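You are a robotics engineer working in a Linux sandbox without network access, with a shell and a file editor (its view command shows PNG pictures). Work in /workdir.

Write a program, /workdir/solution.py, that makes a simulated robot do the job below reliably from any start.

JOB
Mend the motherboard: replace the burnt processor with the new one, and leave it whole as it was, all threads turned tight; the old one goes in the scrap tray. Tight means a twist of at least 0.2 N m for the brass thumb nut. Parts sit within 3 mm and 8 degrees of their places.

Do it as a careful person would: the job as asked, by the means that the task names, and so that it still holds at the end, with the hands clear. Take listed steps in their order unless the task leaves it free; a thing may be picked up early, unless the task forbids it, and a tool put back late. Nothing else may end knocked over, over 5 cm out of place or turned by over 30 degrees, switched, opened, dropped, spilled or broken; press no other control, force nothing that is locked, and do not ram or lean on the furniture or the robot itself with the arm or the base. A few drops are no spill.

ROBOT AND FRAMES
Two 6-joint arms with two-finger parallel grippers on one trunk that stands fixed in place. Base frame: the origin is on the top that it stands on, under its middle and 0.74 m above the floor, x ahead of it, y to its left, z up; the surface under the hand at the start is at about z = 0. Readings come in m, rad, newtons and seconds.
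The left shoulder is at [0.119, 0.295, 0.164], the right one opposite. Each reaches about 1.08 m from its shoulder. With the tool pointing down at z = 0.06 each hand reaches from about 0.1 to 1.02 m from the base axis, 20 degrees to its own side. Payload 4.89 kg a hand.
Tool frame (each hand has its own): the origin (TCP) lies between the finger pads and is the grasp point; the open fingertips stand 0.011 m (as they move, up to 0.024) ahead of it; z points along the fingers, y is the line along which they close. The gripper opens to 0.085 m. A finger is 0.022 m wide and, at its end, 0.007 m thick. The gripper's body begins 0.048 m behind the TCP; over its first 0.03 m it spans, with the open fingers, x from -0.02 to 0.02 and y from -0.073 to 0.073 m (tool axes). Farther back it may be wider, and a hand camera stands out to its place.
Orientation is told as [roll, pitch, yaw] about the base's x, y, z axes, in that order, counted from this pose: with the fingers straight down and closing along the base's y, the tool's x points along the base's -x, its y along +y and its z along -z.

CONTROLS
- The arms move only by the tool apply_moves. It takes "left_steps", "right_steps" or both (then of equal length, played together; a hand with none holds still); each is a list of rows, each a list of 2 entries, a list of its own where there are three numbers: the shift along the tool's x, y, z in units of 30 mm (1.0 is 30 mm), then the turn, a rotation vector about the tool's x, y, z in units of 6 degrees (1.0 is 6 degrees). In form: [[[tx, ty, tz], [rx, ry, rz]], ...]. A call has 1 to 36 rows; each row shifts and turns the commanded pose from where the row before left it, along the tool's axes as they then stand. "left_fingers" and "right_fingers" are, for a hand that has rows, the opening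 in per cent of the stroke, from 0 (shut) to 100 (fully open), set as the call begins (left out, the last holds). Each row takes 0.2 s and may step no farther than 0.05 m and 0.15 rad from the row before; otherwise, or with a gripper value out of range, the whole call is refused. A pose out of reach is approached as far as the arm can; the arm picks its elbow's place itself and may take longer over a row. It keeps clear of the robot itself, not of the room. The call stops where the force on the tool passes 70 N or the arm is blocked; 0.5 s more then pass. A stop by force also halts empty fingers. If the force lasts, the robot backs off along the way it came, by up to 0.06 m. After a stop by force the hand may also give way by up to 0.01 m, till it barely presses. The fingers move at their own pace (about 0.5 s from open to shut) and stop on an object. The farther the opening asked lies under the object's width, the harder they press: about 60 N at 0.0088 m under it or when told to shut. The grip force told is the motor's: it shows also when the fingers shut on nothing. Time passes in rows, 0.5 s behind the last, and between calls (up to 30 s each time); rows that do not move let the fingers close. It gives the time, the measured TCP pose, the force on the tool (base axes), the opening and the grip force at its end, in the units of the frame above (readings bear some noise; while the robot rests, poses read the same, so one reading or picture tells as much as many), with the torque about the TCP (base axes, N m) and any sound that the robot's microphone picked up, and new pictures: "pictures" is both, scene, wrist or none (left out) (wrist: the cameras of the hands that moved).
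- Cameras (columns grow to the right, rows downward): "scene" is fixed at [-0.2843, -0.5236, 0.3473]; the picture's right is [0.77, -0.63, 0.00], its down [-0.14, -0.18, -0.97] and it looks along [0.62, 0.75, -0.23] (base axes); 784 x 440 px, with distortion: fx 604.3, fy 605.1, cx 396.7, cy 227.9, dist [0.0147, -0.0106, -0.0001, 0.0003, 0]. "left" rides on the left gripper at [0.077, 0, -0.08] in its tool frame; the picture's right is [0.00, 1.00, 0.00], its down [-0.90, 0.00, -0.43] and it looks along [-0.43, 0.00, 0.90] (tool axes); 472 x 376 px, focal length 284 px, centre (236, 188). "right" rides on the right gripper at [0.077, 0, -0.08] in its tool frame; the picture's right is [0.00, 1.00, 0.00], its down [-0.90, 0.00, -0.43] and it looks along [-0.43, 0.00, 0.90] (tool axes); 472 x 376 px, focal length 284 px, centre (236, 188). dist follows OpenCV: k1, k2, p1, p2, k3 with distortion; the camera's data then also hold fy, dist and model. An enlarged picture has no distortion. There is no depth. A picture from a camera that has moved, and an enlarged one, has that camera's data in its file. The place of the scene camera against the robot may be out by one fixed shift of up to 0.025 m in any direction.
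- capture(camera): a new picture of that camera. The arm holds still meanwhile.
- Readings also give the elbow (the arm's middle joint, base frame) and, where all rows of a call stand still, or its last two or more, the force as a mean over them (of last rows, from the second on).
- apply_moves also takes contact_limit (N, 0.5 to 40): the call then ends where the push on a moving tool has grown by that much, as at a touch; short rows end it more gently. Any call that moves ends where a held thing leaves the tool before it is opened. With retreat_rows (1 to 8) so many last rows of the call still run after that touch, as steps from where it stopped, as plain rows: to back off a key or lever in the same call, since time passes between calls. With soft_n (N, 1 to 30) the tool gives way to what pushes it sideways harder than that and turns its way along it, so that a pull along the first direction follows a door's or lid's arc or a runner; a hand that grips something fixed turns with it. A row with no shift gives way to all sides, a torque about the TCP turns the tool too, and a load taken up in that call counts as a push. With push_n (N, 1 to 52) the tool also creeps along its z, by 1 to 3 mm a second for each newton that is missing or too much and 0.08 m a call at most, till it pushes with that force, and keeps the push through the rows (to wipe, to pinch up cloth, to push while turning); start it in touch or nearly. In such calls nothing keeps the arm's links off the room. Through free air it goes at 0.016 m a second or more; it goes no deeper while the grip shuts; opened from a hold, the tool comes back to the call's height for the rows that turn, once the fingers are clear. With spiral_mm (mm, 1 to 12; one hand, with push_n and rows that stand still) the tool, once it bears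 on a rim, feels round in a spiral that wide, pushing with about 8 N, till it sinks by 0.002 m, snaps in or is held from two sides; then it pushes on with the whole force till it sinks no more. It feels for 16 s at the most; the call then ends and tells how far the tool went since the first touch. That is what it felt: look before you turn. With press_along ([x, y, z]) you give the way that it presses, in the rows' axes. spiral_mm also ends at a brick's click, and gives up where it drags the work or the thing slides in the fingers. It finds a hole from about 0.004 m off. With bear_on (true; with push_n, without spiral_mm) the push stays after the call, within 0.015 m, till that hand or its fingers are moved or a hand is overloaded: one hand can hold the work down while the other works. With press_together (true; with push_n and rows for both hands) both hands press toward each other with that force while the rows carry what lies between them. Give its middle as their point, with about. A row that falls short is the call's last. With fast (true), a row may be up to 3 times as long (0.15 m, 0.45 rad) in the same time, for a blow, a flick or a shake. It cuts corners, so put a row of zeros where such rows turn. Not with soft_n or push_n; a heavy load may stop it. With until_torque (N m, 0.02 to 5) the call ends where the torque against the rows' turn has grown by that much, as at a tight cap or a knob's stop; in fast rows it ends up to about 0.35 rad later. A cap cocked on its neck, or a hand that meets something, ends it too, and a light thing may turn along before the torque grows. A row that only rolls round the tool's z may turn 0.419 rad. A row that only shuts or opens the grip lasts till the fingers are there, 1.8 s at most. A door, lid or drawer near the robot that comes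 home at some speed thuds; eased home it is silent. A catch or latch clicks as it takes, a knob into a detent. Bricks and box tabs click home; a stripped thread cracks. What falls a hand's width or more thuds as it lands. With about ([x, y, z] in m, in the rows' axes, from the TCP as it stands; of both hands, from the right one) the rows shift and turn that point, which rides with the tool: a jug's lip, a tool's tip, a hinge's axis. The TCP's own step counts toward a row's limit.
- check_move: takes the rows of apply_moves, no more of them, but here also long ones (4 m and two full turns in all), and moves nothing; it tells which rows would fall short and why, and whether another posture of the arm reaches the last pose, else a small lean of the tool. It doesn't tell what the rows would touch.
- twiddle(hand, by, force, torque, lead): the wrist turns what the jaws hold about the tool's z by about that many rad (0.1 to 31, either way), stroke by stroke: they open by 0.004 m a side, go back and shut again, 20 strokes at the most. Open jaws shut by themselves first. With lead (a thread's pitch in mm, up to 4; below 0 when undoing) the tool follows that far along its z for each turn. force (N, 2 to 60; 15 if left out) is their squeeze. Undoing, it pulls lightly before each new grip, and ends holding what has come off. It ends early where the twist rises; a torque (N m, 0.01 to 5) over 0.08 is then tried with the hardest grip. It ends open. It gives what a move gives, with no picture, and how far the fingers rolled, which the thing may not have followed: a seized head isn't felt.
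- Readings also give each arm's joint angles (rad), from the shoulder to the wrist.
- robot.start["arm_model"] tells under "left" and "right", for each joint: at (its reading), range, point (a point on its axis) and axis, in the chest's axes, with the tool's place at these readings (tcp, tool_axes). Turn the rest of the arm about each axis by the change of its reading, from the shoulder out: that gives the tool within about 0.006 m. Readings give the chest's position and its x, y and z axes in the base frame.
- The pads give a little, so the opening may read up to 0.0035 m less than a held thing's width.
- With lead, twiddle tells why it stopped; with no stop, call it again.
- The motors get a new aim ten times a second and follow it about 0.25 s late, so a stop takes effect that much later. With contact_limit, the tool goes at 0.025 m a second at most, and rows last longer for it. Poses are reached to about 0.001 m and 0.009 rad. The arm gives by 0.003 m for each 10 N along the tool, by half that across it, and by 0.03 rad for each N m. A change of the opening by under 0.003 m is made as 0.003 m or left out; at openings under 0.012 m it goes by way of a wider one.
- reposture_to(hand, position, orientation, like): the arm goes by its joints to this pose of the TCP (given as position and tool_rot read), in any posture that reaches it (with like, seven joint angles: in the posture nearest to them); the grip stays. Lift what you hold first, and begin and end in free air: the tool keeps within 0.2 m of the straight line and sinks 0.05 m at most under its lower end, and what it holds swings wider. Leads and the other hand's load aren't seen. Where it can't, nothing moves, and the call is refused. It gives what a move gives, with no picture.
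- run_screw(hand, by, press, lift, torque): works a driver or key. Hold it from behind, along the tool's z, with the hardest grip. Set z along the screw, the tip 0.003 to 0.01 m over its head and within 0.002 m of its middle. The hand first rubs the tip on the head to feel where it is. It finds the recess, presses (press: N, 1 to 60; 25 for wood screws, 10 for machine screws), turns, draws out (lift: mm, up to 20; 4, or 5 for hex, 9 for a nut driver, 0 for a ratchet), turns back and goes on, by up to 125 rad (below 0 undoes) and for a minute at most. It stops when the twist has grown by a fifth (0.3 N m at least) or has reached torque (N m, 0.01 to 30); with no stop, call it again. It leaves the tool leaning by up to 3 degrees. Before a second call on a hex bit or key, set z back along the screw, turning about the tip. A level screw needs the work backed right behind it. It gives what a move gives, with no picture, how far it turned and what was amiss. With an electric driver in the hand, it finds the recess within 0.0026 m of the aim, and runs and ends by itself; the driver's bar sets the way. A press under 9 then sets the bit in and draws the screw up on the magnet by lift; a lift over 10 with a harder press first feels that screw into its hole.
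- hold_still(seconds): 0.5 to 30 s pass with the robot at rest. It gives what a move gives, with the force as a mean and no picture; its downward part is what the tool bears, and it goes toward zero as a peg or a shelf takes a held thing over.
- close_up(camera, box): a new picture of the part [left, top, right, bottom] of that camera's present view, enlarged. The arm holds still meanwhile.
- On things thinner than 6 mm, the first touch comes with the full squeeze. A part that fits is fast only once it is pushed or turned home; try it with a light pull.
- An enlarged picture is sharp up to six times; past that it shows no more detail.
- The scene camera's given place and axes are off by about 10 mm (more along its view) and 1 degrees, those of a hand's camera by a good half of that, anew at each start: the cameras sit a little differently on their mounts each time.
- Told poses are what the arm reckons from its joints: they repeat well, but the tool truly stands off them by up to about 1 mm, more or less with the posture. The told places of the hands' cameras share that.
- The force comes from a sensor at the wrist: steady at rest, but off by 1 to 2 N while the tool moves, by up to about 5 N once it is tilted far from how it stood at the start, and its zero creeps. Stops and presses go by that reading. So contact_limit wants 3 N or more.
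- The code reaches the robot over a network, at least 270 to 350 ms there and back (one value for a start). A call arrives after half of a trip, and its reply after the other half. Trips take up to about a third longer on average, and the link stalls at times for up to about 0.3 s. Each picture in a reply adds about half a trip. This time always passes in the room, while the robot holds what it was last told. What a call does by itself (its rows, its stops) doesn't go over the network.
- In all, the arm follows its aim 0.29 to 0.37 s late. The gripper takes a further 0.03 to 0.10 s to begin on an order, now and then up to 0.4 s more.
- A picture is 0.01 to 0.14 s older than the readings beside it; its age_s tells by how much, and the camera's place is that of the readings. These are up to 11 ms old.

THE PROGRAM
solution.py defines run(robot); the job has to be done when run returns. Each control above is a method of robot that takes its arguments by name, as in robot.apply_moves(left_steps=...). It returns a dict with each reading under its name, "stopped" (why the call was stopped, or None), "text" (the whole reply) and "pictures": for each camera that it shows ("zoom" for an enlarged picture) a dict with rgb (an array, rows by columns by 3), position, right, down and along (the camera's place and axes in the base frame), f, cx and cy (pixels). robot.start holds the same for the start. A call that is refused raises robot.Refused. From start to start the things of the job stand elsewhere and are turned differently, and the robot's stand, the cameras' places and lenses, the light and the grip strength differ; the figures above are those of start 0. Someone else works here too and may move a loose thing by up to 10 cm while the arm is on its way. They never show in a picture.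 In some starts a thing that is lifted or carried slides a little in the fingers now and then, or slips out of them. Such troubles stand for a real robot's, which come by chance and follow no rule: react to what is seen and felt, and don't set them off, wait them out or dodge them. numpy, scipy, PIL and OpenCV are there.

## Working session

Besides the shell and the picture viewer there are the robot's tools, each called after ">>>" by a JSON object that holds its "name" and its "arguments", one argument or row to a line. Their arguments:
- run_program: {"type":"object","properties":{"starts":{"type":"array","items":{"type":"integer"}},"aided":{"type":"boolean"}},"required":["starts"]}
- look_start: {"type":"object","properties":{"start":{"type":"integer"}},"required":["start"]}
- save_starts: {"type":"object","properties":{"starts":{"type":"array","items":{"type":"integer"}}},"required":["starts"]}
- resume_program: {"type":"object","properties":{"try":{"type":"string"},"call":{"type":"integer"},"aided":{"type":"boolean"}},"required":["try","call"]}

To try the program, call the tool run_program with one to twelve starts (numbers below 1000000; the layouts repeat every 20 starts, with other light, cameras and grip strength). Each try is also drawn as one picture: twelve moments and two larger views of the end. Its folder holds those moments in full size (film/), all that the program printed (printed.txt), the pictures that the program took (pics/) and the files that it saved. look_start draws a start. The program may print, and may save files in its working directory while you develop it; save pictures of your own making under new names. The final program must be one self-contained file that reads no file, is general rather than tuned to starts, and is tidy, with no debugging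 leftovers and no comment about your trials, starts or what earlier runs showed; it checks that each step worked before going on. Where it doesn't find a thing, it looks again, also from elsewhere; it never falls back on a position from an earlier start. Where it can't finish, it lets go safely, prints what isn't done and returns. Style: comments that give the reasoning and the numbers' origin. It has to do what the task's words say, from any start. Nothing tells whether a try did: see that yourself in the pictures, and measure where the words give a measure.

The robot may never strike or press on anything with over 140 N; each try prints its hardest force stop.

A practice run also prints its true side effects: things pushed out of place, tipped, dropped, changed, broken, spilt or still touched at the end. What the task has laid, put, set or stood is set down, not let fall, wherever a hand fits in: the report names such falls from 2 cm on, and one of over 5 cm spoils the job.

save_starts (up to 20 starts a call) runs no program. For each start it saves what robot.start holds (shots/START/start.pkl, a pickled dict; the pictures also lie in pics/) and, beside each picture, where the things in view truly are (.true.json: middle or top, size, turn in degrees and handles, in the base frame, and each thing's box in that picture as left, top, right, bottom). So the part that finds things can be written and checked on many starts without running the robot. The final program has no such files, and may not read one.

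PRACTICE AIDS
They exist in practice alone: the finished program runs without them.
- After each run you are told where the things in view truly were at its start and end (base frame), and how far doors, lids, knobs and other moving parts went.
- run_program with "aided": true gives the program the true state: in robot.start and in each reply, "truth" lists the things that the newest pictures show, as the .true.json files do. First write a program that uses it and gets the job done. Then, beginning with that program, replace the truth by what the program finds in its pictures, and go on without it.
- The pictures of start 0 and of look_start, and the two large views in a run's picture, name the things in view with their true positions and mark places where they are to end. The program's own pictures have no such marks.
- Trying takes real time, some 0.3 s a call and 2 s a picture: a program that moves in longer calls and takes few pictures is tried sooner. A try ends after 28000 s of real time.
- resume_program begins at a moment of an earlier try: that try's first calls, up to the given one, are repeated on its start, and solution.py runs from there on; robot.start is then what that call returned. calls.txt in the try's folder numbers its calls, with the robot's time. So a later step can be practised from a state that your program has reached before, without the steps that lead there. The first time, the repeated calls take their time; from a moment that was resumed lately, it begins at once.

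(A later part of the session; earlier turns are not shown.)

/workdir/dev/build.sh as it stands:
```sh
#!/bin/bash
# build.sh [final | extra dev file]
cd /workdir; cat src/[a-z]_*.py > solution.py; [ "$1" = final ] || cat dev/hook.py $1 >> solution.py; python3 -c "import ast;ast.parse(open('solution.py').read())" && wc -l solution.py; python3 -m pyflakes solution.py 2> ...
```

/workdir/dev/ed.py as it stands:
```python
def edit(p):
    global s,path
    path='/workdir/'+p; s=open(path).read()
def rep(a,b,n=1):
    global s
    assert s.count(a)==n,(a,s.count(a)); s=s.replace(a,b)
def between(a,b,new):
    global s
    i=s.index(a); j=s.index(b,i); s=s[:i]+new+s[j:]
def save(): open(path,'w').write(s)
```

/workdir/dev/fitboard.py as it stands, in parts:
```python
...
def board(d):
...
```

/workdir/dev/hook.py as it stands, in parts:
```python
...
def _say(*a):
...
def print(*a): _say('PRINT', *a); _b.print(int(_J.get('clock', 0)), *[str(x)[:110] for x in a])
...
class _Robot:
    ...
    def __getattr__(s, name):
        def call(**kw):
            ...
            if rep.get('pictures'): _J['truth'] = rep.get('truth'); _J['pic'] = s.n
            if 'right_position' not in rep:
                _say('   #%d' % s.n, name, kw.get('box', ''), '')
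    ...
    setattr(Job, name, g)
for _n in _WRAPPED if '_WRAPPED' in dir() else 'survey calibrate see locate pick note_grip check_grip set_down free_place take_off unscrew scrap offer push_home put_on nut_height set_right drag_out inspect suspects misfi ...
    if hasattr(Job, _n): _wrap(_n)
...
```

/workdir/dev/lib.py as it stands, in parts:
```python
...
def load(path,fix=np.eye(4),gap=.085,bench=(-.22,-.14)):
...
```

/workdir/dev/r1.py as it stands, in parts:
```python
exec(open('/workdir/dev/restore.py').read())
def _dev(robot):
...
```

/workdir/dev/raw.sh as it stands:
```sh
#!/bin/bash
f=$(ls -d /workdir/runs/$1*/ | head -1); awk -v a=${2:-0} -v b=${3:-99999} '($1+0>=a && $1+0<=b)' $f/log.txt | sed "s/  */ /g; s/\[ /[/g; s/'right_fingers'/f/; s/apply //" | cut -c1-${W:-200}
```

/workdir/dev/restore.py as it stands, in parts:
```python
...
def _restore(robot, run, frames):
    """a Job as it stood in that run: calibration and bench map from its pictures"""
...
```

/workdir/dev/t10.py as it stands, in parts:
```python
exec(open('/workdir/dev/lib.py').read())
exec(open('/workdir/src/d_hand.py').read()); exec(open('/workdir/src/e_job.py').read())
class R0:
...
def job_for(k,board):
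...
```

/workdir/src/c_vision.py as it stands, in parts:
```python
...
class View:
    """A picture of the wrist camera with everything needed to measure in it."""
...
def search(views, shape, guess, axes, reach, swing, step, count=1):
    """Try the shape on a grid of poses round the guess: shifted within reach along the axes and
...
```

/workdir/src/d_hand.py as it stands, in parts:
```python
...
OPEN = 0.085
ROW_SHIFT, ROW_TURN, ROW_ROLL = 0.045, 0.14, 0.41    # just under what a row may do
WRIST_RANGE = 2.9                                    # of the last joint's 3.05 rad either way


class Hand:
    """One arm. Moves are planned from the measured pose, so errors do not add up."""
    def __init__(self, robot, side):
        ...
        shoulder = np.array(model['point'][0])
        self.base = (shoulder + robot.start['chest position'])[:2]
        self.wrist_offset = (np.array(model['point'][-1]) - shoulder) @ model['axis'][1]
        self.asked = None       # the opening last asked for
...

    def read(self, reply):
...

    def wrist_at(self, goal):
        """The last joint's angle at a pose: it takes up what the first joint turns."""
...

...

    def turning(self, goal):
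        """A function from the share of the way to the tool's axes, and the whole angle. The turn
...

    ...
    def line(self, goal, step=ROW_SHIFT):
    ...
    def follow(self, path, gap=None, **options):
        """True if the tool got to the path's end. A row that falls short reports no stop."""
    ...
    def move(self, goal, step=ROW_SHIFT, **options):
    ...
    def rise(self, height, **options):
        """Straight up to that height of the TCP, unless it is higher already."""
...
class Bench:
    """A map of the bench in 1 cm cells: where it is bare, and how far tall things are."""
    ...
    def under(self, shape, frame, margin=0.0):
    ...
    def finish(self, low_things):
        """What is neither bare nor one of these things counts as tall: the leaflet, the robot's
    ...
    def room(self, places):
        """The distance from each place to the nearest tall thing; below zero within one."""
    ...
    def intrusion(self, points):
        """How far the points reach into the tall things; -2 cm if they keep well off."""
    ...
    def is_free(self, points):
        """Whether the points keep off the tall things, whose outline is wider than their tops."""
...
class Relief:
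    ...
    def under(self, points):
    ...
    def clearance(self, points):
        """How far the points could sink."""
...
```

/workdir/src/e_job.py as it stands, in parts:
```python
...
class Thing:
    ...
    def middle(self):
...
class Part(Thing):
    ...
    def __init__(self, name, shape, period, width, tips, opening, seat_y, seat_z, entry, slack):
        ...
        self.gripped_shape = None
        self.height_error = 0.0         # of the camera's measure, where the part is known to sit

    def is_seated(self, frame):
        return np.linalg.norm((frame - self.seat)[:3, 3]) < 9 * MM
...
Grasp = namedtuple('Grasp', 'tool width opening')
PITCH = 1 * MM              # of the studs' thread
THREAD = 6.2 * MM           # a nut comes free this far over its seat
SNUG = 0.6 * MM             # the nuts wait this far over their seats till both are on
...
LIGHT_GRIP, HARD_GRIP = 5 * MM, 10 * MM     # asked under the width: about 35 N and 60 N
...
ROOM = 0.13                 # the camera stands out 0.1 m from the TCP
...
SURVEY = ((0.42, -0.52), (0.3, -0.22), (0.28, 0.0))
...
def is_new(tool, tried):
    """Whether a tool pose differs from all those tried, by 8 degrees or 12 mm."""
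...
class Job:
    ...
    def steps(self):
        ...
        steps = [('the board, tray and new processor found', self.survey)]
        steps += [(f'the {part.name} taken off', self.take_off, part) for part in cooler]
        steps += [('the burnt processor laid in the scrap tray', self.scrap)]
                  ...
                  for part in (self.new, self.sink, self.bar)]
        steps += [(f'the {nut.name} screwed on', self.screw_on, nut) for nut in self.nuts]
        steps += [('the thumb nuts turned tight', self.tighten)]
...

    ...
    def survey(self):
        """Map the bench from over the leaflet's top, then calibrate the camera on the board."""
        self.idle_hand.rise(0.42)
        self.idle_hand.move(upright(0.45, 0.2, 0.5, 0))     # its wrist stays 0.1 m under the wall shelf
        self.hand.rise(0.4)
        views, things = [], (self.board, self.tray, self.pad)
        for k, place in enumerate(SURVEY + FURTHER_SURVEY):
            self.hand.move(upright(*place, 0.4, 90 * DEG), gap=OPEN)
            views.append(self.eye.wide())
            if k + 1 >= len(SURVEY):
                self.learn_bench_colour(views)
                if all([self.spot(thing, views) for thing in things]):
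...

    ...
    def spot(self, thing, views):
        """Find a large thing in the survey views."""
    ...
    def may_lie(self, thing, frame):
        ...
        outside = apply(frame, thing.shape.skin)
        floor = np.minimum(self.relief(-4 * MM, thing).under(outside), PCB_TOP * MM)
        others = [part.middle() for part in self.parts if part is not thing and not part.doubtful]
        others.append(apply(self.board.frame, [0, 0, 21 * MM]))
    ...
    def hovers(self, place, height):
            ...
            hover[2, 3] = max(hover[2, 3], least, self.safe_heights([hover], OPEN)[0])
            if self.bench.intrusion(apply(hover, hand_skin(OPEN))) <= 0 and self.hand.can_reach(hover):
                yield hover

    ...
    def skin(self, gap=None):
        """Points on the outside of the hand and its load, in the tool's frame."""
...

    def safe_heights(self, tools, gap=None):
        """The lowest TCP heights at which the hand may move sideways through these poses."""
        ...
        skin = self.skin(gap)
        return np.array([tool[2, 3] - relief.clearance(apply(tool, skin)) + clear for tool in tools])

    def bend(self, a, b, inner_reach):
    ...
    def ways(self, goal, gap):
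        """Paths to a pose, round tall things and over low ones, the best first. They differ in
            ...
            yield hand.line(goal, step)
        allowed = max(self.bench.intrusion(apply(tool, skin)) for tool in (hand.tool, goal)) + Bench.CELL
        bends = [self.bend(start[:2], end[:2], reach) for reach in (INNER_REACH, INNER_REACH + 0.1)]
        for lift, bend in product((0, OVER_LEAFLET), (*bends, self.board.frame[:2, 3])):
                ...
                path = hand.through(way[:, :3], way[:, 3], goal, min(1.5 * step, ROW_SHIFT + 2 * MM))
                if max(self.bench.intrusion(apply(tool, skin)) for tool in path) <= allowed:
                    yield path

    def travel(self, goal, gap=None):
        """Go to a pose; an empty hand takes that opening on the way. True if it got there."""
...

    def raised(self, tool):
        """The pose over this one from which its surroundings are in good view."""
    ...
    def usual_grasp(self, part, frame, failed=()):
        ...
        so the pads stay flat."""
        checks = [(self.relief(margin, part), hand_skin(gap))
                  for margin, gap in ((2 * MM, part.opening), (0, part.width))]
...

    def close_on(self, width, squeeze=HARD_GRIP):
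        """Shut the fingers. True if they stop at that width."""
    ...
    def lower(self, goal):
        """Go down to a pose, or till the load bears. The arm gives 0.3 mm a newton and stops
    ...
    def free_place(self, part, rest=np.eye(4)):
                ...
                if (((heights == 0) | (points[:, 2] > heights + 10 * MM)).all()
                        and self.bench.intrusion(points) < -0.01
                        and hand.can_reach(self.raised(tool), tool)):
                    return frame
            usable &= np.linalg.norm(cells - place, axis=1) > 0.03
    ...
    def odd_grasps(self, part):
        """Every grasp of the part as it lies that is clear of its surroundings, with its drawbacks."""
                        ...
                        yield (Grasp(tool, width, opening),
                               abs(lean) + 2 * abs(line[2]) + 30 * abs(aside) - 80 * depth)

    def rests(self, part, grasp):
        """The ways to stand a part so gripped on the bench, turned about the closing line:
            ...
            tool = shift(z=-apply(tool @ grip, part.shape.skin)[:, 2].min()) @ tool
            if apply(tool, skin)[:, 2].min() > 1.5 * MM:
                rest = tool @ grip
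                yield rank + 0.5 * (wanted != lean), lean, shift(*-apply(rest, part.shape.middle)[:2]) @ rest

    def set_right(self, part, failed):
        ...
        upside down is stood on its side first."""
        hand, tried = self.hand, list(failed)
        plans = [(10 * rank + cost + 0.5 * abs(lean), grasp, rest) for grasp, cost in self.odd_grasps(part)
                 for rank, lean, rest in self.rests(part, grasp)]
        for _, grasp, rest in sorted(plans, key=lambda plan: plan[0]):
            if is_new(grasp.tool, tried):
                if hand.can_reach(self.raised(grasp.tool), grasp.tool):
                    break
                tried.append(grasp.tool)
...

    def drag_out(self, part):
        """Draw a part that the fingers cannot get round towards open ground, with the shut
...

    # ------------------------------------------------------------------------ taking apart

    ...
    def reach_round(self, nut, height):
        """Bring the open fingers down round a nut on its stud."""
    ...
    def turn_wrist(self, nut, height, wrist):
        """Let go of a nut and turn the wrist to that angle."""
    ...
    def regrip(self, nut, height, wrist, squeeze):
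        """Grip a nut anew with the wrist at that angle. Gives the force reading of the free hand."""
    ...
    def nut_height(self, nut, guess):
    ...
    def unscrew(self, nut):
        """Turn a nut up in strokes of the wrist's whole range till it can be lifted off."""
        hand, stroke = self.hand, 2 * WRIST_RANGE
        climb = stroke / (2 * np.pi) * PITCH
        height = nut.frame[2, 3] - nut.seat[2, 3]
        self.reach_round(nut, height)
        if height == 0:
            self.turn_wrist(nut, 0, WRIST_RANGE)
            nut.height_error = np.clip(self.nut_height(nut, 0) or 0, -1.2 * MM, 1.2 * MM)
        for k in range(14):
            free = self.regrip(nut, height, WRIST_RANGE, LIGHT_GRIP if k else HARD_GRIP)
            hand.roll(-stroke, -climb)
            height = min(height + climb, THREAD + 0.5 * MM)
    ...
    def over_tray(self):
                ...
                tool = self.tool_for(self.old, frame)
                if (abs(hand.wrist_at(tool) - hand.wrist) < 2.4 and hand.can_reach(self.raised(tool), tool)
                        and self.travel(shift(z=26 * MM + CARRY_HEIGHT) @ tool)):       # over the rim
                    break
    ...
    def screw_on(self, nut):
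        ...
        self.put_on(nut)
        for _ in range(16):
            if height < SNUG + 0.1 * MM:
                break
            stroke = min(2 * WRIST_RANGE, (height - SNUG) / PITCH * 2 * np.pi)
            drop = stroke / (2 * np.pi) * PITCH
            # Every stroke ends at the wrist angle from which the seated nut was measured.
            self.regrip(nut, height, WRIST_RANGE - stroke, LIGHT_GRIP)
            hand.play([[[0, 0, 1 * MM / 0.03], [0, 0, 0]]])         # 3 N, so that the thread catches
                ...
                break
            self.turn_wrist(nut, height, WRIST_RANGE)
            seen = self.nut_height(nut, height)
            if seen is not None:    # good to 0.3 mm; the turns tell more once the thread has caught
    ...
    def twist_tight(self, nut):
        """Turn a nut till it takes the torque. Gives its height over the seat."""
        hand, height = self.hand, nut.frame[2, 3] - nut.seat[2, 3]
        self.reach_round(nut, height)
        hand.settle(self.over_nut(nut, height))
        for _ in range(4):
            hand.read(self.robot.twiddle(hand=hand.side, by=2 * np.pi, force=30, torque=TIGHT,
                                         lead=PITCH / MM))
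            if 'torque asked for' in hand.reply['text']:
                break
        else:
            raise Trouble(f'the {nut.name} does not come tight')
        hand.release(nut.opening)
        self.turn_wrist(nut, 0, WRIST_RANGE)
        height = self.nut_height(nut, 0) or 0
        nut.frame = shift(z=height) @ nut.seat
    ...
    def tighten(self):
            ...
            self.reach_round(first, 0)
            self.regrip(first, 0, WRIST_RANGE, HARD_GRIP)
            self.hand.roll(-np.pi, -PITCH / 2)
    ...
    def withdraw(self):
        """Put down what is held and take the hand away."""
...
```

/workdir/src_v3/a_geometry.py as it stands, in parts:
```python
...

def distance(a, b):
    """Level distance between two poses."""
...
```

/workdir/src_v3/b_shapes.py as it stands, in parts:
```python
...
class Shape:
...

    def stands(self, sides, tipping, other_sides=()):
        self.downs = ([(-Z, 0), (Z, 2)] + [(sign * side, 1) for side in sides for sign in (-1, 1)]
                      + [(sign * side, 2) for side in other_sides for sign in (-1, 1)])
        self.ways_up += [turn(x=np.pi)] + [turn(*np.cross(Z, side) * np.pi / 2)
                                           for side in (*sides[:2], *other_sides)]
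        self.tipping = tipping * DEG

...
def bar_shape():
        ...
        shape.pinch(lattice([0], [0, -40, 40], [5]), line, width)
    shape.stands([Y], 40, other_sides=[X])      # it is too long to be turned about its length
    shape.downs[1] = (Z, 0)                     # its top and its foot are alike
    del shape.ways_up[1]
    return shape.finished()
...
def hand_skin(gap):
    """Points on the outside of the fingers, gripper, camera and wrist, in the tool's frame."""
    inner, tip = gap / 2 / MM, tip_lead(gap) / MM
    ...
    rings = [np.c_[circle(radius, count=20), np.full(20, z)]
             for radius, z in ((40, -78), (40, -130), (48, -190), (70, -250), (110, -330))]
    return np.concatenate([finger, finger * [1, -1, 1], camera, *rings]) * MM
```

```bash
cd /workdir && cp -r src src_v4 && cat > /tmp/e1.py <<'EOF'
exec(open('/workdir/dev/ed.py').read())
edit('src/b_shapes.py')
rep('''    """Points on the outside of the fingers, gripper, camera and wrist, in the tool's frame."""''',
    '''    """Points on the outside of the fingers, gripper, camera and flange, in the tool's frame."""''')
rep('''             for radius, z in ((40, -78), (40, -130), (48, -190), (70, -250), (110, -330))]''',
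    '''             for radius, z in ((40, -78), (40, -130), (48, -190))]''')
rep('''    def stands(self, sides, tipping, other_sides=()):
        self.downs = ([(-Z, 0), (Z, 2)] + [(sign * side, 1) for side in sides for sign in (-1, 1)]
                      + [(sign * side, 2) for side in other_sides for sign in (-1, 1)])
        self.ways_up += [turn(x=np.pi)] + [turn(*np.cross(Z, side) * np.pi / 2)
                                           for side in (*sides[:2], *other_sides)]
''','''    def stands(self, sides, tipping):
        self.downs = [(-Z, 0), (Z, 2)] + [(sign * side, 1) for side in sides for sign in (-1, 1)]
        self.ways_up += [turn(x=np.pi)] + [turn(*np.cross(Z, side) * np.pi / 2) for side in sides[:2]]
''')
rep('''    shape.stands([Y], 40, other_sides=[X])      # it is too long to be turned about its length
    shape.downs[1] = (Z, 0)                     # its top and its foot are alike
''','''    shape.stands([X], 40)
    shape.downs[1] = (Z, 0)         # its top and its foot are alike
''')
save()

edit('src/d_hand.py')
rep('''WRIST_RANGE = 2.9                                    # of the last joint's 3.05 rad either way
''','''WRIST_RANGE = 2.9                                    # of the last joint's 3.05 rad either way
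UPPER_ARM, FOREARM, WRIST_LINK, WRIST_TO_TCP = 0.425, 0.392, 0.1, 0.242     # from arm_model
ARM_SECTION = np.r_[[-Z], np.c_[circle(1, count=8), np.zeros(8)]] * 0.06    # its links are 0.12 m thick
''')
rep('''        self.base = (shoulder + robot.start['chest position'])[:2]
''','''        self.shoulder = shoulder + robot.start['chest position']
        self.base = self.shoulder[:2]
''')
between('''    def wrist_at(self, goal):''','''    def turning(self, goal):''','''    def heading(self, tool):
        """The first joint's angle at a pose."""
        x, y = apply(tool, -WRIST_TO_TCP * Z)[:2] - self.base
        return np.arctan2(y, x) - np.arcsin(np.clip(self.wrist_offset / np.hypot(x, y), -1, 1))

    def wrist_at(self, goal):
        """The last joint's angle at a pose: it takes up what the first joint turns."""
        there, here = (self.heading(tool) - yaw_of(tool @ DOWN) for tool in (goal, self.tool))
        return wrap(self.wrist + there - here)

    def elbow_axis(self, tool):
        heading = self.heading(tool)
        return np.array([-np.sin(heading), np.cos(heading), 0])

    def locks(self, tool):
        """Whether the tool leans to within 35 degrees of the elbow's axis, where the wrist locks."""
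        return abs(tool[:3, 2] @ self.elbow_axis(tool)) > np.cos(35 * DEG)

    def arm_skin(self, tool):
        """Points on the wrist and forearm at a pose. The robot itself keeps them off its own base."""
        axis, third = self.elbow_axis(tool), apply(tool, -WRIST_TO_TCP * Z)
        second = third - WRIST_LINK * unit(np.cross(tool[:3, 2], axis))
        first = second - self.wrist_offset * axis
        reach, way = np.linalg.norm(first - self.shoulder), unit(first - self.shoulder)
        ahead = (UPPER_ARM ** 2 - FOREARM ** 2 + reach ** 2) / (2 * reach)
        elbow = self.shoulder + ahead * way + np.sqrt(max(UPPER_ARM ** 2 - ahead ** 2, 0)) * np.cross(way, axis)
        middles = np.r_[np.linspace(third, second, 3), np.linspace(second, first, 3), np.linspace(first, elbow, 8)]
        points = (middles[:, None] + ARM_SECTION).reshape(-1, 3)
        return np.r_[[third], points[np.linalg.norm(points[:, :2] - self.base, axis=1) > 0.22]]

''')
save()

edit('src/a_geometry.py')
rep('''def distance(a, b):''','''def unit(vector):
    return vector / (np.linalg.norm(vector) + 1e-12)


def distance(a, b):''')
save()

edit('src/e_job.py')
rep('''        self.height_error = 0.0         # of the camera's measure, where the part is known to sit
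''','''        self.height_error = 0.0         # of the camera's measure, where the part is known to sit
        self.wrist_end = WRIST_RANGE    # how far the wrist gets clockwise at its seat
''')
rep('''        self.idle_hand.rise(0.42)
        self.idle_hand.move(upright(0.45, 0.2, 0.5, 0))     # its wrist stays 0.1 m under the wall shelf
        self.hand.rise(0.4)
        views, things''','''        self.hand.rise(0.4)
        self.hand.move(upright(*SURVEY[0], 0.4, 90 * DEG), gap=OPEN)
        # Pointing ahead and to the right, the left arm has its shoulder turned away from the board.
        # At this height its wrist stays 0.1 m under the wall shelf.
        self.idle_hand.rise(0.42)
        self.idle_hand.move(upright(0.54, 0, 0.5, -90 * DEG))
        views, things''')
rep('''            self.hand.move(upright(*place, 0.4, 90 * DEG), gap=OPEN)
''','''            self.hand.move(upright(*place, 0.4, 90 * DEG))
''')
rep('''        floor = np.minimum(self.relief(-4 * MM, thing).under(outside), PCB_TOP * MM)
''','''        floor = np.clip(self.relief(-4 * MM, thing).under(outside) - 3 * MM, 0, (PCB_TOP - 1) * MM)
''')
rep('''            if self.bench.intrusion(apply(hover, hand_skin(OPEN))) <= 0 and self.hand.can_reach(hover):
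''','''            if self.intrusions(hover, hand_skin(OPEN)).max() <= 0 and self.hand.can_reach(hover):
''')
rep('''    def safe_heights(self, tools, gap=None):''','''    def outside(self, tool, skin):
        """The points of a hand's skin at a pose, and those of the arm."""
        return apply(tool, skin), self.hand.arm_skin(tool)

    def intrusions(self, tool, skin):
        return np.array([self.bench.intrusion(points) for points in self.outside(tool, skin)])

    def safe_heights(self, tools, gap=None):''')
rep('''        return np.array([tool[2, 3] - relief.clearance(apply(tool, skin)) + clear for tool in tools])
''','''        return np.array([tool[2, 3] - min(map(relief.clearance, self.outside(tool, skin))) + clear
                         for tool in tools])
''')
rep('''        allowed = max(self.bench.intrusion(apply(tool, skin)) for tool in (hand.tool, goal)) + Bench.CELL
''','''        allowed = np.maximum(self.intrusions(hand.tool, skin), self.intrusions(goal, skin)) + Bench.CELL
''')
rep('''                if max(self.bench.intrusion(apply(tool, skin)) for tool in path) <= allowed:
''','''                if all((self.intrusions(tool, skin) <= allowed).all() and not hand.locks(tool) for tool in path):
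''')
between('''    def travel(self, goal, gap=None):''','''    def raised(self, tool):''','''    def straightened(self, tool, gap=None):
        """A tool that leans far brings the arm down, so it is moved and turned upright.
        Gives the pose for that, in a list that is empty if there is no need or no room."""
        if tilt_of(tool @ DOWN) < 38 * DEG:
            return []
        stop = upright(*tool[:3, 3], yaw_of(tool @ DOWN))
        stop[2, 3] = max(stop[2, 3], self.safe_heights([stop], gap)[0])
        return [stop] if self.intrusions(stop, self.skin(gap)).max() <= 0 else []

    def travel(self, goal, gap=None):
        """Go to a pose; an empty hand takes that opening on the way. True if it got there."""
        hand = self.hand
        gap = None if hand.load else gap
        for stop in (*self.straightened(hand.tool, gap), *self.straightened(goal, gap), goal):
            path = next(filter(hand.can_follow, self.ways(stop, gap)), None)
            arrived = path is not None and hand.follow(path, gap)
        return arrived

    def can_reach(self, tool):
        """Whether the hand can come down to a pose, with the arm clear of things."""
        hand, arm, over = self.hand, self.hand.arm_skin(tool), self.raised(tool)
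        return (not hand.locks(tool) and self.bench.is_free(arm) and self.relief(0.02).clearance(arm) > 0.01
                and hand.can_reach(*self.straightened(over), over, tool))

''')
between('''        checks = [(self.relief(margin, part), hand_skin(gap))''','''    def close_on(''','''        askew = wrap(yaw_of(frame) - yaw_of(part.seat), np.pi) if part.period else 0
        seated, opening = part.is_seated(frame) and abs(askew) < 30 * DEG, part.opening
        if seated:      # only in line with the seat do the fingers pass between its guides
            opening = min(opening + 2 * distance(frame, part.seat) + 0.022 * np.tan(abs(askew)), OPEN)
            frame = shift(*(part.seat - frame)[:2, 3]) @ frame @ turn(z=-askew)
        checks = [(self.relief(margin, part), hand_skin(gap))
                  for margin, gap in ((2 * MM, opening), (0, part.width))]
        if part.period:
            yaws = (90, -90)
        else:
            frame, yaws = shift(*frame[:3, 3]), (90, 0, 180, -90, 45, 135, -45, -135)
        for lean, yaw in product((0, -15, 15, -24, 24), yaws):
            tool = (frame @ upright(0, 0, part.tips, yaw * DEG) @ turn(y=lean * DEG)
                    @ shift(z=-tip_lead(part.width)))
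            if not seated:
                lack = max(0, *(0.7 * MM - relief.clearance(apply(tool, skin)) for relief, skin in checks))
                if lack > 4.5 * MM - min(part.tips, 0) or not self.bench.is_free(apply(tool, checks[0][1])):
                    continue
                tool = shift(z=lack) @ tool
            if is_new(tool, failed) and self.can_reach(tool):
                return Grasp(tool, part.width, opening)
        return None

''')
rep('''                        and self.bench.intrusion(points) < -0.01
                        and hand.can_reach(self.raised(tool), tool)):
''','''                        and self.intrusions(tool, skin).max() < -0.01 and self.can_reach(tool)):
''')
rep('''                if hand.can_reach(self.raised(grasp.tool), grasp.tool):
''','''                if self.can_reach(grasp.tool):
''')
rep('''        hand, tried = self.hand, list(failed)
''','''        hand, tried = self.hand, list(failed)
        on_edge = part is self.bar and abs(part.frame[2, 0]) > 0.98 and part.middle()[2] < 9 * MM
        if on_edge and self.topple(part):
            return
''')
between('''    def drag_out(self, part):''','''    # ------------------------------------------------------------------------ taking apart''','''    def poke(self, place, yaws):
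        """Bring the shut fingertips to 12 mm over a place. Gives the pose that has them at it."""
        for lean, yaw in product((0, -20, 20), yaws):
            tool = upright(*place, yaw) @ turn(y=lean * DEG) @ shift(z=-tip_lead(0))
            if (self.bench.is_free(apply(tool, hand_skin(0))) and self.can_reach(tool)
                    and self.travel(shift(z=0.012) @ tool, gap=0)):
                return tool
        return None

    def topple(self, bar):
        """Tip the bar off its narrow side: the fingertips follow the arc of a point 10.5 mm up its face.
        True if there is room for that."""
        hand, relief = self.hand, self.relief(3 * MM, bar)
        swept = apply(bar.frame, lattice([0], span(0.06, 0.01), span(0.02, 0.005)))
        if relief.under(swept).any():
            return False
        for push in (bar.frame[:3, 2], -bar.frame[:3, 2]):
            yaw = np.arctan2(push[1], push[0])
            # The fingers' edge is 11 mm from the TCP and the bar's face 5 mm from its middle.
            tool = self.poke([*(bar.middle() - 20 * MM * push)[:2], 10.5 * MM], (yaw, yaw + np.pi))
            if tool is not None:
                corners = [shift(*(ahead * push + up * Z) * MM) @ tool for ahead, up in ((0, 0), (4, 0), (20, 6))]
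                for corner in corners:
                    hand.move(corner, step=2 * MM, contact_limit=5)
                hand.rise(hand.tool[2, 3] + 0.04)
                bar.doubtful = True
                return True
        return False

    def drag_out(self, part):
        """Draw a part that the fingers cannot get round towards open ground, with the shut
        fingertips on its top."""
        hand, relief = self.hand, self.relief(14 * MM, part)
        outside, (x, y, z) = apply(part.frame, part.shape.skin), part.middle()

        def crowding(pull):
            return (relief.under(outside + pull).mean() + 0.1 * np.linalg.norm(pull)
                    + 0.3 * max(ROOM - self.bench.room(part.middle() + pull), 0))

        pull = min((np.r_[pull, 0] for reach in (0.015, 0.03) for pull in circle(reach, count=16)), key=crowding)
        top = outside[:, 2].max()
        tool = self.poke((x, y, top), np.array([90, 0, 180, -90]) * DEG)
        if tool is None:
            raise Trouble(f'cannot reach the {part.name}')
        self.lower(shift(z=z - top) @ tool)
        hand.move(shift(*pull) @ hand.tool, step=3 * MM, push_n=3)
        hand.rise(hand.tool[2, 3] + 0.04)
        part.frame, part.doubtful = shift(*pull) @ part.frame, True

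''')
rep('''                if (abs(hand.wrist_at(tool) - hand.wrist) < 2.4 and hand.can_reach(self.raised(tool), tool)
''','''                if (abs(hand.wrist_at(tool) - hand.wrist) < 2.4 and self.can_reach(tool)
''')
rep('''        hand, stroke = self.hand, 2 * WRIST_RANGE
        climb = stroke / (2 * np.pi) * PITCH
        height = nut.frame[2, 3] - nut.seat[2, 3]
        self.reach_round(nut, height)
        if height == 0:
            self.turn_wrist(nut, 0, WRIST_RANGE)
            nut.height_error = np.clip(self.nut_height(nut, 0) or 0, -1.2 * MM, 1.2 * MM)
        for k in range(14):
            free = self.regrip(nut, height, WRIST_RANGE, LIGHT_GRIP if k else HARD_GRIP)
''','''        hand, height = self.hand, nut.frame[2, 3] - nut.seat[2, 3]
        self.reach_round(nut, height)
        if height == 0:
            self.turn_wrist(nut, 0, WRIST_RANGE)
            if hand.wrist < WRIST_RANGE - 0.1:      # the camera has come near the other arm
                nut.wrist_end = hand.wrist - 0.2
                self.turn_wrist(nut, 0, nut.wrist_end)
            nut.height_error = np.clip(self.nut_height(nut, 0) or 0, -1.2 * MM, 1.2 * MM)
        stroke = nut.wrist_end + WRIST_RANGE
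        climb = stroke / (2 * np.pi) * PITCH
        for k in range(round(2 * THREAD / climb)):
            free = self.regrip(nut, height, nut.wrist_end, LIGHT_GRIP if k else HARD_GRIP)
''')
rep('''        for _ in range(16):
            if height < SNUG + 0.1 * MM:
                break
            stroke = min(2 * WRIST_RANGE, (height - SNUG) / PITCH * 2 * np.pi)
''','''        for _ in range(20):
            if height < SNUG + 0.1 * MM:
                break
            stroke = min(nut.wrist_end + WRIST_RANGE, (height - SNUG) / PITCH * 2 * np.pi)
''')
rep('''self.regrip(nut, height, WRIST_RANGE - stroke, LIGHT_GRIP)''','''self.regrip(nut, height, nut.wrist_end - stroke, LIGHT_GRIP)''')
rep('''            self.turn_wrist(nut, height, WRIST_RANGE)
''','''            self.turn_wrist(nut, height, nut.wrist_end)
''')
rep('''        self.turn_wrist(nut, 0, WRIST_RANGE)
        height = self.nut_height''','''        self.turn_wrist(nut, 0, nut.wrist_end)
        height = self.nut_height''')
rep('''self.regrip(first, 0, WRIST_RANGE, HARD_GRIP)''','''self.regrip(first, 0, first.wrist_end, HARD_GRIP)''')
save()
EOF
python3 /tmp/e1.py && sed -i "s/set_right drag_out/set_right topple drag_out/" dev/hook.py && dev/build.sh && time python3 dev/mock.py 4 && grep -c . /tmp/log.txt && grep -n "PRINT\|Error" /tmp/log.txt | head
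```

```text
2103 solution.py
741 The motherboard is mended.
745 done 745.000000000014
538
534: 741.6 PRINT The motherboard is mended.
538: 745.0 PRINT done 745.000000000014
real	0m3.068s
user	0m2.698s
sys	0m0.357s
```

```bash
cd /workdir && python3 - <<'EOF'
exec(open('/workdir/dev/ed.py').read())
edit('src/e_job.py')
rep('''lattice([0], span(0.06, 0.01), span(0.02, 0.005)))''','''bar.shape.middle + lattice([0], span(0.06, 0.01), span(0.035, 0.005)))''')
save()
EOF
cat > dev/t13.py <<'EOF'
__name__='x'; exec(open('/workdir/dev/t10.py').read())
j=job_for(19,shift(.165,.05))
c=j.bench.cells; j.bench.bare=(c[:,0]>-.06)&(c[:,0]<.68)&(np.abs(c[:,1])<.75); j.bench.finish([])
for p,f in ((j.new,shift(.38,-.26,.006)@turn(z=.3)@turn(x=np.pi)),(j.nuts[0],shift(.38,-.26,.015)@turn(x=np.pi)),(j.nuts[0],shift(.38,-.26,.0128)@turn(x=np.pi/2)),(j.sink,shift(.38,-.26,.025)@turn(x=np.pi/2)),(j.sink,shift(.38,-.26,.026)@turn(x=np.pi)),(j.fan,shift(.38,-.26,.03)@turn(x=np.pi)),(j.fan,shift(.38,-.26,.0275)@turn(y=np.pi/2))):
    p.frame=f; t=time.process_time()
    g=list(j.odd_grasps(p))
    def lean(T): 
        x=(T)[:3,0]; return round(np.degrees(np.arcsin(x[2])))
    plans=[(round(10*r+c+.5*abs(l),2),lean(a.tool),round(l/DEG),r) for a,c in g for r,l,rest in j.rests(p,a)]
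    print(p.name,len(g),sorted({lean(a.tool) for a,_ in g}),'t',round(time.process_time()-t,1))
    seen=[];
    for q in sorted(plans):
        if q[1:] not in [s[1:] for s in seen]: seen.append(q)
    print('   ',[tuple(map(float,s)) for s in seen[:6]])
    p.frame=p.seat
EOF
python3 dev/t13.py
```

```text
new processor 168 [-40, -30, -20, -10, 0, 10, 20, 30, 40, 50, 60, 70] t 0.1
    [(6.68, 70.0, -40.0, 0.5), (19.84, 0.0, 0.0, 2.0), (20.26, -10.0, -10.0, 2.0), (20.26, 10.0, 10.0, 2.0), (20.66, -20.0, -20.0, 2.0), (20.66, 20.0, 20.0, 2.0)]
first thumb nut 992 [-40, -30, -20, -10, 0, 10, 20, 30, 40, 50, 60, 70] t 0.8
    [(10.96, -20.0, 70.0, 1.0), (11.35, 70.0, -20.0, 1.0), (11.58, 60.0, -30.0, 1.0), (19.84, 0.0, 0.0, 2.0), (20.24, -10.0, -10.0, 2.0), (20.24, 10.0, 10.0, 2.0)]
first thumb nut 1036 [-40, -36, -30, -28, -20, -18, -10, -9, 0, 9, 10, 18, 20, 28, 30, 36, 40, 45, 50, 53, 60, 70] t 0.8
    [(0.77, -20.0, 70.0, 0.0), (0.86, -30.0, 60.0, 0.0), (1.08, 70.0, -20.0, 0.0), (1.11, -40.0, 50.0, 0.0), (1.15, 60.0, -30.0, 0.0), (1.22, 50.0, -40.0, 0.0)]
heat sink 600 [-40, -30, -20, -10, 0, 10, 20, 30, 40, 50, 60, 70] t 0.6
    [(0.29, -20.0, 70.0, 0.0), (0.38, -30.0, 60.0, 0.0), (0.47, -40.0, 50.0, 0.0), (0.69, 50.0, -40.0, 0.0), (0.78, 60.0, -30.0, 0.0), (0.84, 70.0, -20.0, 0.0)]
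heat sink 884 [-40, -30, -20, -10, 0, 10, 20, 30, 40, 50, 60, 70] t 0.9
    [(10.29, -20.0, 70.0, 1.0), (10.38, -30.0, 60.0, 1.0), (10.47, -40.0, 50.0, 1.0), (10.56, 50.0, -40.0, 1.0), (10.64, 60.0, -30.0, 1.0), (10.73, 70.0, -20.0, 1.0)]
fan 1710 [-40, -30, -20, -10, 0, 10, 20, 30, 40, 50, 60, 70] t 1.1
    [(10.25, -30.0, 60.0, 1.0), (10.33, -40.0, 50.0, 1.0), (10.42, 50.0, -40.0, 1.0), (10.51, 60.0, -30.0, 1.0), (10.6, 70.0, -20.0, 1.0), (19.2, 0.0, 0.0, 2.0)]
fan 621 [-40, -30, -20, -10, 0, 10, 20, 30, 40, 50, 60, 70] t 0.5
    [(0.67, -20.0, 70.0, 0.0), (1.0, -30.0, 60.0, 0.0), (1.08, -40.0, 50.0, 0.0), (1.17, 50.0, -40.0, 0.0), (1.37, 70.0, -20.0, 0.0), (1.44, 60.0, -30.0, 0.0)]
```

```bash
cd /workdir && cat > /tmp/t.py <<'EOF'
src=open('/workdir/dev/t13.py').read().split('for p,f in')[0]; exec(src)
p=j.new; p.frame=shift(.38,-.26,.006)@turn(z=.3)@turn(x=np.pi)
for a,c in j.odd_grasps(p):
    l=round(np.degrees(np.arcsin(a.tool[2,0])))
    if l==-40:
        grip=inv(a.tool)@p.frame; x,y,z=grip[:3,:3]@-Z
        tool=DOWN@turn(y=70*DEG); tool=shift(z=-apply(tool@grip,p.shape.skin)[:,2].min())@tool
        o=apply(tool,hand_skin(a.width)); k=o[:,2].argmin()
        print(c,np.degrees(np.arctan2(-x,z)),y,grip[:3,3],tool[2,3],o[k],hand_skin(a.width)[k],list(j.rests(p,a))[0][:2])
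EOF
python3 /tmp/t.py
```

```text
Traceback (most recent call last):
  File "/tmp/t.py", line 9, in <module>
    print(c,np.degrees(np.arctan2(-x,z)),y,grip[:3,3],tool[2,3],o[k],hand_skin(a.width)[k],list(j.rests(p,a))[0][:2])
                                                                                           ~~~~~~~~~~~~~~~~~~^^^
IndexError: list index out of range
```

```bash
cd /workdir && sed -i 's/,list(j.rests(p,a))\[0\]\[:2\]//' /tmp/t.py && python3 /tmp/t.py
```

```text
0.8081317007977318 140.00000000000003 2.0312368698246052e-17 [0.0077 0.     0.019 ] 0.018051829941253858 [-0.0174  0.02    0.    ] [-0.011   0.02    0.0226]
0.9681317007977318 140.00000000000003 2.0312368698246052e-17 [0.0077 0.     0.021 ] 0.018735870227905186 [-0.0174  0.02    0.0007] [-0.011   0.02    0.0226]
0.8081317007977318 140.0 2.0312368698246055e-17 [0.0077 0.     0.019 ] 0.018051829941253813 [-0.0174  0.02   -0.    ] [-0.011   0.02    0.0226]
0.9681317007977318 140.0 2.0312368698246055e-17 [0.0077 0.     0.021 ] 0.01873587022790513 [-0.0174  0.02    0.0007] [-0.011   0.02    0.0226]
0.808131700797732 140.0 1.972190097298707e-17 [0.0077 0.     0.019 ] 0.018051829941253827 [-0.0174  0.02   -0.    ] [-0.011   0.02    0.0226]
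0.968131700797732 140.0 1.972190097298707e-17 [0.0077 0.     0.021 ] 0.018735870227905155 [-0.0174  0.02    0.0007] [-0.011   0.02    0.0226]
0.808131700797732 140.00000000000003 2.0902836423505037e-17 [0.0077 0.     0.019 ] 0.0180518299412538 [-0.0174  0.02   -0.    ] [-0.011   0.02    0.0226]
0.968131700797732 140.00000000000003 2.0902836423505037e-17 [0.0077 0.     0.021 ] 0.018735870227905127 [-0.0174  0.02    0.0007] [-0.011   0.02    0.0226]
```

```bash
cd /workdir && python3 - <<'EOF'
exec(open('/workdir/dev/ed.py').read())
edit('src/e_job.py')
rep('''            if apply(tool, skin)[:, 2].min() > 1.5 * MM:
                rest = tool @ grip
''','''            drop = max(2 * MM - apply(tool, skin)[:, 2].min(), 0)       # so that the hand clears the bench
            if drop < 3 * MM:
                rest = shift(z=drop) @ tool @ grip
''')
rep('''abs(lean) + 2 * abs(line[2])''','''lean ** 2 + 2 * abs(line[2])''')
rep('''cost + 0.5 * abs(lean), grasp''','''cost + lean ** 2, grasp''')
save()
EOF
sed -i 's/\.5\*abs(l)/l*l/' dev/t13.py; python3 dev/t13.py; dev/build.sh; grep -n "DROP" runs/021_start22/log.txt runs/021_start36/log.txt runs/021_start37/log.txt runs/021_start19/log.txt | cut -c1-150
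```

```text
new processor 168 [-40, -30, -20, -10, 0, 10, 20, 30, 40, 50, 60, 70] t 0.1
    [(7.09, -40.0, 70.0, 0.5), (7.09, 70.0, -40.0, 0.5), (19.84, 0.0, 0.0, 2.0), (20.04, -10.0, -10.0, 2.0), (20.04, 10.0, 10.0, 2.0), (20.35, -20.0, -20.0, 2.0)]
first thumb nut 992 [-40, -30, -20, -10, 0, 10, 20, 30, 40, 50, 60, 70] t 0.8
    [(11.32, 60.0, -30.0, 1.0), (11.38, -40.0, 50.0, 1.0), (11.51, -30.0, 60.0, 1.0), (11.52, 50.0, -40.0, 1.0), (11.56, 70.0, -20.0, 1.0), (11.61, -20.0, 70.0, 1.0)]
first thumb nut 1036 [-40, -36, -30, -28, -20, -18, -10, -9, 0, 9, 10, 18, 20, 28, 30, 36, 40, 45, 50, 53, 60, 70] t 0.8
    [(0.93, -40.0, 50.0, 0.0), (0.93, 50.0, -40.0, 0.0), (1.05, 60.0, -30.0, 0.0), (1.19, -30.0, 60.0, 0.0), (1.19, -20.0, 70.0, 0.0), (1.29, 70.0, -20.0, 0.0)]
heat sink 600 [-40, -30, -20, -10, 0, 10, 20, 30, 40, 50, 60, 70] t 0.6
    [(0.58, -40.0, 50.0, 0.0), (0.58, 50.0, -40.0, 0.0), (0.71, -30.0, 60.0, 0.0), (0.71, 60.0, -30.0, 0.0), (0.81, -20.0, 70.0, 0.0), (0.81, 70.0, -20.0, 0.0)]
heat sink 884 [-40, -30, -20, -10, 0, 10, 20, 30, 40, 50, 60, 70] t 0.9
    [(10.58, -40.0, 50.0, 1.0), (10.58, 50.0, -40.0, 1.0), (10.71, -30.0, 60.0, 1.0), (10.71, 60.0, -30.0, 1.0), (10.95, -20.0, 70.0, 1.0), (10.95, 70.0, -20.0, 1.0)]
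fan 1710 [-40, -30, -20, -10, 0, 10, 20, 30, 40, 50, 60, 70] t 1.1
    [(10.45, -40.0, 50.0, 1.0), (10.45, 50.0, -40.0, 1.0), (10.57, -30.0, 60.0, 1.0), (10.57, 60.0, -30.0, 1.0), (10.81, 70.0, -20.0, 1.0), (19.2, 0.0, 0.0, 2.0)]
fan 621 [-40, -30, -20, -10, 0, 10, 20, 30, 40, 50, 60, 70] t 0.5
    [(0.84, -30.0, 60.0, 0.0), (0.96, -40.0, 50.0, 0.0), (0.96, 50.0, -40.0, 0.0), (1.08, -20.0, 70.0, 0.0), (1.19, 60.0, -30.0, 0.0), (1.43, 70.0, -20.0, 0.0)]
2104 solution.py
runs/021_start22/log.txt:343: 464.7   PRINT DROP new processor [ 119.6 -101.6   81.7][ 0.2 -0.2 10.4]
runs/021_start22/log.txt:576: 933.9   PRINT DROP clamp bar [226.7  58.7  59.4][ 0.3 -0.1  0.4]
runs/021_start36/log.txt:129: 198.1   PRINT DROP first thumb nut [164.9  49.9 106.4][ 0.5 -0.   0. ]
runs/021_start36/log.txt:257: 502.4   PRINT DROP second thumb nut [164.2 150.2 106.6][ 0.  -0.   0.5]
runs/021_start36/log.txt:399: 761.1   PRINT DROP burnt processor [ 249.1 -170.3   31.2][  0.   -0.1 -90.2]
runs/021_start36/log.txt:465: 867.7   PRINT DROP new processor [126.2  15.2  92.6][ -0.    0.2 -10.1]
runs/021_start37/log.txt:63:  76.0   PRINT DROP fan [164.8 150.4  92.3][-0.  0.  0.]
runs/021_start37/log.txt:260: 446.3   PRINT DROP second thumb nut [165.3 174.7  93.9][-0.4  0.   0.1]
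runs/021_start37/log.txt:378: 609.5   PRINT DROP burnt processor [165.2 149.6  56.2][ 0.  -0.1  0. ]
runs/021_start19/log.txt:64:  77.3   PRINT DROP fan [163.7 104.  105.4][ 0.3  0.3 13. ]
```

```bash
cd /workdir && diff -q src src_v4; dev/raw.sh 021_start22 930 940 | cut -c1-170; echo; dev/raw.sh 021_start36 865 873 | cut -c1-170; echo; dev/raw.sh 021_start37 605 615 | cut -c1-170; echo; dev/raw.sh 021_start19 75 82 | cut -c1-170
```

```text
Files src/a_geometry.py and src_v4/a_geometry.py differ
Files src/b_shapes.py and src_v4/b_shapes.py differ
Files src/d_hand.py and src_v4/d_hand.py differ
Files src/e_job.py and src_v4/e_job.py differ
 933.9 #551 24 [226.7 59.3 87.3] [0.2 -0.1 90.2] F [-0.2, -0.9, -1.1] Mz 0.0 gap 14.1 45.6 
 933.9 PRINT DROP clamp bar [226.7 58.7 59.4][0.3 -0.1 0.4]
 935.7 #552 1 {f: 23.6} [226.7 59.4 87.2] [0.2 -0.1 90.2] F [0.1, -0.8, -0.8] Mz 0.0 gap 19.6 0.1 
 935.7 PRINT The clamp bar has slipped out of the fingers.
 937.3 #553 3 [226.4 59.3 136.8] [0.2 -0.1 90.2] F [-1.0, -0.9, -1.4] Mz -0.01 gap 19.6 0.0 
 937.3 PICK clamp bar
 937.3 LOCATE clamp bar
 937.3 PRINT Looking for the clamp bar.

 867.7 #446 17 [126.5 15.7 112. ] [-0.2 0. 79.9] F [0.1, 0.7, 0.1] Mz -0.02 gap 39.9 40.0 
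 867.7 PRINT DROP new processor [126.2 15.2 92.6][-0. 0.2 -10.1]
 869.1 #447 1 {f: 54.0} [126.5 15.7 112. ] [-0.2 0. 79.9] F [0.2, 0.8, 0.4] Mz -0.01 gap 45.6 0.2 
 869.1 PRINT The new processor has slipped out of the fingers.
 870.8 #448 3 [127.3 15.3 162.3] [-0.2 0. 79.9] F [0.7, 0.5, 0.4] Mz -0.01 gap 45.6 0.1 
 870.8 PICK new processor
 870.8 LOCATE new processor
 870.8 PRINT Looking for the new processor.

 606.8 #345 5 [165.2 150.1 61.6] [0.3 0.1 89.9] F [-1.3, -0.3, 0.0] Mz 0.02 gap 40.0 49.0 
 609.5 #348 4 [165.5 150.1 75.9] [0.3 0.1 89.9] F [-0.9, -0.5, -0.9] Mz 0.01 gap 40.0 48.8 
 609.5 PRINT DROP burnt processor [165.2 149.6 56.2][0. -0.1 0. ]
 610.9 #349 1 {f: 54.1} [165.5 150. 75.8] [0.3 0.1 89.9] F [-0.9, -0.1, -0.8] Mz 0.0 gap 46.2 0.0 
 610.9 PRINT The burnt processor has slipped out of the fingers.
 612.5 #350 3 [165.3 149.9 126.4] [0.3 0.1 89.9] F [-0.6, -0.3, 0.2] Mz 0.0 gap 46.2 0.0 
 612.5 LOCATE scrap tray

 77.3 #53 7 [163.7 103.9 126.9] [0.4 -0.3 102.9] F [0.2, -1.0, 0.2] Mz -0.01 gap 54.7 49.4 
 77.3 PRINT DROP fan [163.7 104. 105.4][0.3 0.3 13. ]
 78.7 #54 1 {f: 71.4} [163.6 103.8 127. ] [0. -0.1 103.3] F [0.0, -0.5, 0.5] Mz -0.02 gap 60.9 0.1 
 78.7 PRINT The fan has slipped out of the fingers.
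 80.3 #55 3 [163.5 103.6 177.6] [0. -0.1 103.3] F [-0.6, -0.4, 0.0] Mz 0.0 gap 60.9 0.0 
 80.3 LOCATE fan
 80.3 PRINT Looking for the fan.
```

```bash
cd /workdir && cat > dev/auto.py <<'EOF'
# resume any logged run at a call: finds the run and call by the hand's position, rebuilds the Job, goes on for STEPS steps
exec(open('/workdir/dev/restore.py').read())
import re as _re
def _dev(robot):
    p = np.array(robot.start['right_position']) * 1e3
    for run_, call, steps_ in eval(open('/workdir/dev/cases.txt').read()):
        lines = open('/workdir/runs/%s/log.txt' % run_).read().split('\n')
        k = next(i for i, l in enumerate(lines) if ' #%d ' % call in l)
        q = np.array(_re.findall(r'\[([^\]]*)\]', lines[k])[0].split(), float)
        if np.abs(p - q).max() < 0.6: break
    else: raise SystemExit('no case')
    names = {'fan': 'fan', 'first thumb nut': 'nut0', 'second thumb nut': 'nut1', 'clamp bar': 'bar', 'heat sink': 'sink', 'burnt processor': 'old', 'new processor': 'new', 'scrap tray': 'tray'}
    frames, step, lost = {}, None, None
    for l in lines[:k + 1]:
        m = _re.search(r'SIGHT (.*) True \[([^\]]*)\]\[([^\]]*)\]', l) or _re.search(r'DROP (.*) \[([^\]]*)\]\[([^\]]*)\]', l)
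        if m: frames[names[m[1]]] = (*map(float, m[2].split()), float(m[3].split()[2]))
        m = _re.search(r'The (.*) has slipped', l)
        if m: lost = m[1]
        m = _re.search(r'MISFIT ([a-z ]*) \d', l) or _re.search(r'NUT()xx', l)
        if m: frames.pop(names[m[1]], None)
        m = _re.search(r'\d (TAKE_OFF|SCRAP|PUT_ON|SCREW_ON|TIGHTEN) ?(.*)', l)
        if m and not (m[1] == 'PUT_ON' and 'nut' in m[2]): step, lost = (m[1].lower(), m[2].strip()), None
    st = int(run_.split('start')[1]) % 20
    frames.setdefault('tray', (800, 800, 0, 0)); frames['pad'] = (800, 800, 0, 0)
    job = _restore(robot, run_, frames)
    views = []
    for f in sorted((f for f in _glob.glob('/workdir/runs/%s/pics/*right.png' % run_) if '/000_' not in f), key=lambda f: int(f.split('/')[-1].split('_')[0]))[:3]:
        c = _json.load(open(f.replace('.png', '.json'))); c['rgb'] = cv2.imread(f)[..., ::-1]
        v = View(c, np.eye(4), OPEN, job.eye.mount_error, job.eye.bench_chroma); v.tool = v.told @ inv(job.eye.mount); views.append(v)
    for th in (job.pad, job.tray):
        if th.frame[0, 3] > .7: th.frame = None; job.spot(th, views)
    if 'new' not in frames and step[0] in ('take_off', 'scrap'): job.new.frame = job.pad.frame @ shift(z=.016)
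    job.bench.finish((job.board, job.tray, job.pad))
    np.savez('cal.npz', e=job.eye.mount_error, b=job.board.frame, c=job.eye.bench_chroma)
    for part in job.parts:
        if part.name == lost: part.doubtful = True
    steps = job.steps()
    i = next(i for i, s in enumerate(steps) if s[1].__name__ in (step[0], 'g') and {'take_off': 'taken off', 'scrap': 'laid in', 'put_on': ' on', 'screw_on': 'screwed', 'tighten': 'tight'}[step[0]] in s[0] and step[1] in s[0] and not (step[0] == 'put_on' and 'off' in s[0]))
    _say('RESUME', run_, call, steps[i][0], lost, {n: np.round(f) for n, f in frames.items()})
    try:
        for _, f, *a in steps[i:i + steps_]: f(*a)
        print('steps done')
    except Trouble as e: print(e)
    job.withdraw()
EOF
echo "[('021_start22',553,1),('021_start36',448,1),('021_start37',350,1),('021_start19',55,1)]" > dev/cases.txt; dev/build.sh dev/auto.py
```

```text
2148 solution.py
```

>>> {"name": "resume_program", "arguments": {
  "try": "runs/021_start19",
  "call": 55,
  "aided": true
}}

```text
start 19: the program ran to its end; ended at 298 s after 104 calls; force stops 0; side effects: none; picture: runs/022_start19/film.png
truly, at the start (base frame, m): new processor middle [0.046, -0.147, 0.019], turned -115.0 degrees; heat sink middle [0.165, 0.05, 0.044], turned -90.0 degrees; clamp bar middle [0.165, 0.05, 0.06], turned -90.0 degrees; brass thumb nut middle [0.165, 0.1, 0.073], turned -90.0 degrees; brass thumb nut middle [0.165, 0.0, 0.073], turned -90.0 degrees; cooling fan middle [0.165, 0.05, 0.083], turned -90.0 degrees; scrap tray inside top [0.25, -0.22, 0.004], turned -90.0 degrees; cooler leaflet middle [0.499, 0.067, 0.133], turned -77.0 degrees
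truly, at the end (base frame, m): new processor middle [0.046, -0.147, 0.019], turned -115.0 degrees; heat sink middle [0.165, 0.05, 0.044], turned -90.0 degrees; clamp bar middle [0.165, 0.05, 0.06], turned -90.0 degrees; brass thumb nut middle [0.165, 0.1, 0.073], turned -90.0 degrees; brass thumb nut middle [0.165, 0.0, 0.073], turned -90.0 degrees; cooling fan middle [0.18, 0.23, 0.015], turned -72.0 degrees; scrap tray inside top [0.25, -0.22, 0.004], turned -90.0 degrees; cooler leaflet middle [0.499, 0.067, 0.133], turned -77.0 degrees
0 Looking for the fan.
149 Looking for the fan.
230 Looking for the fan.
293 steps done
```

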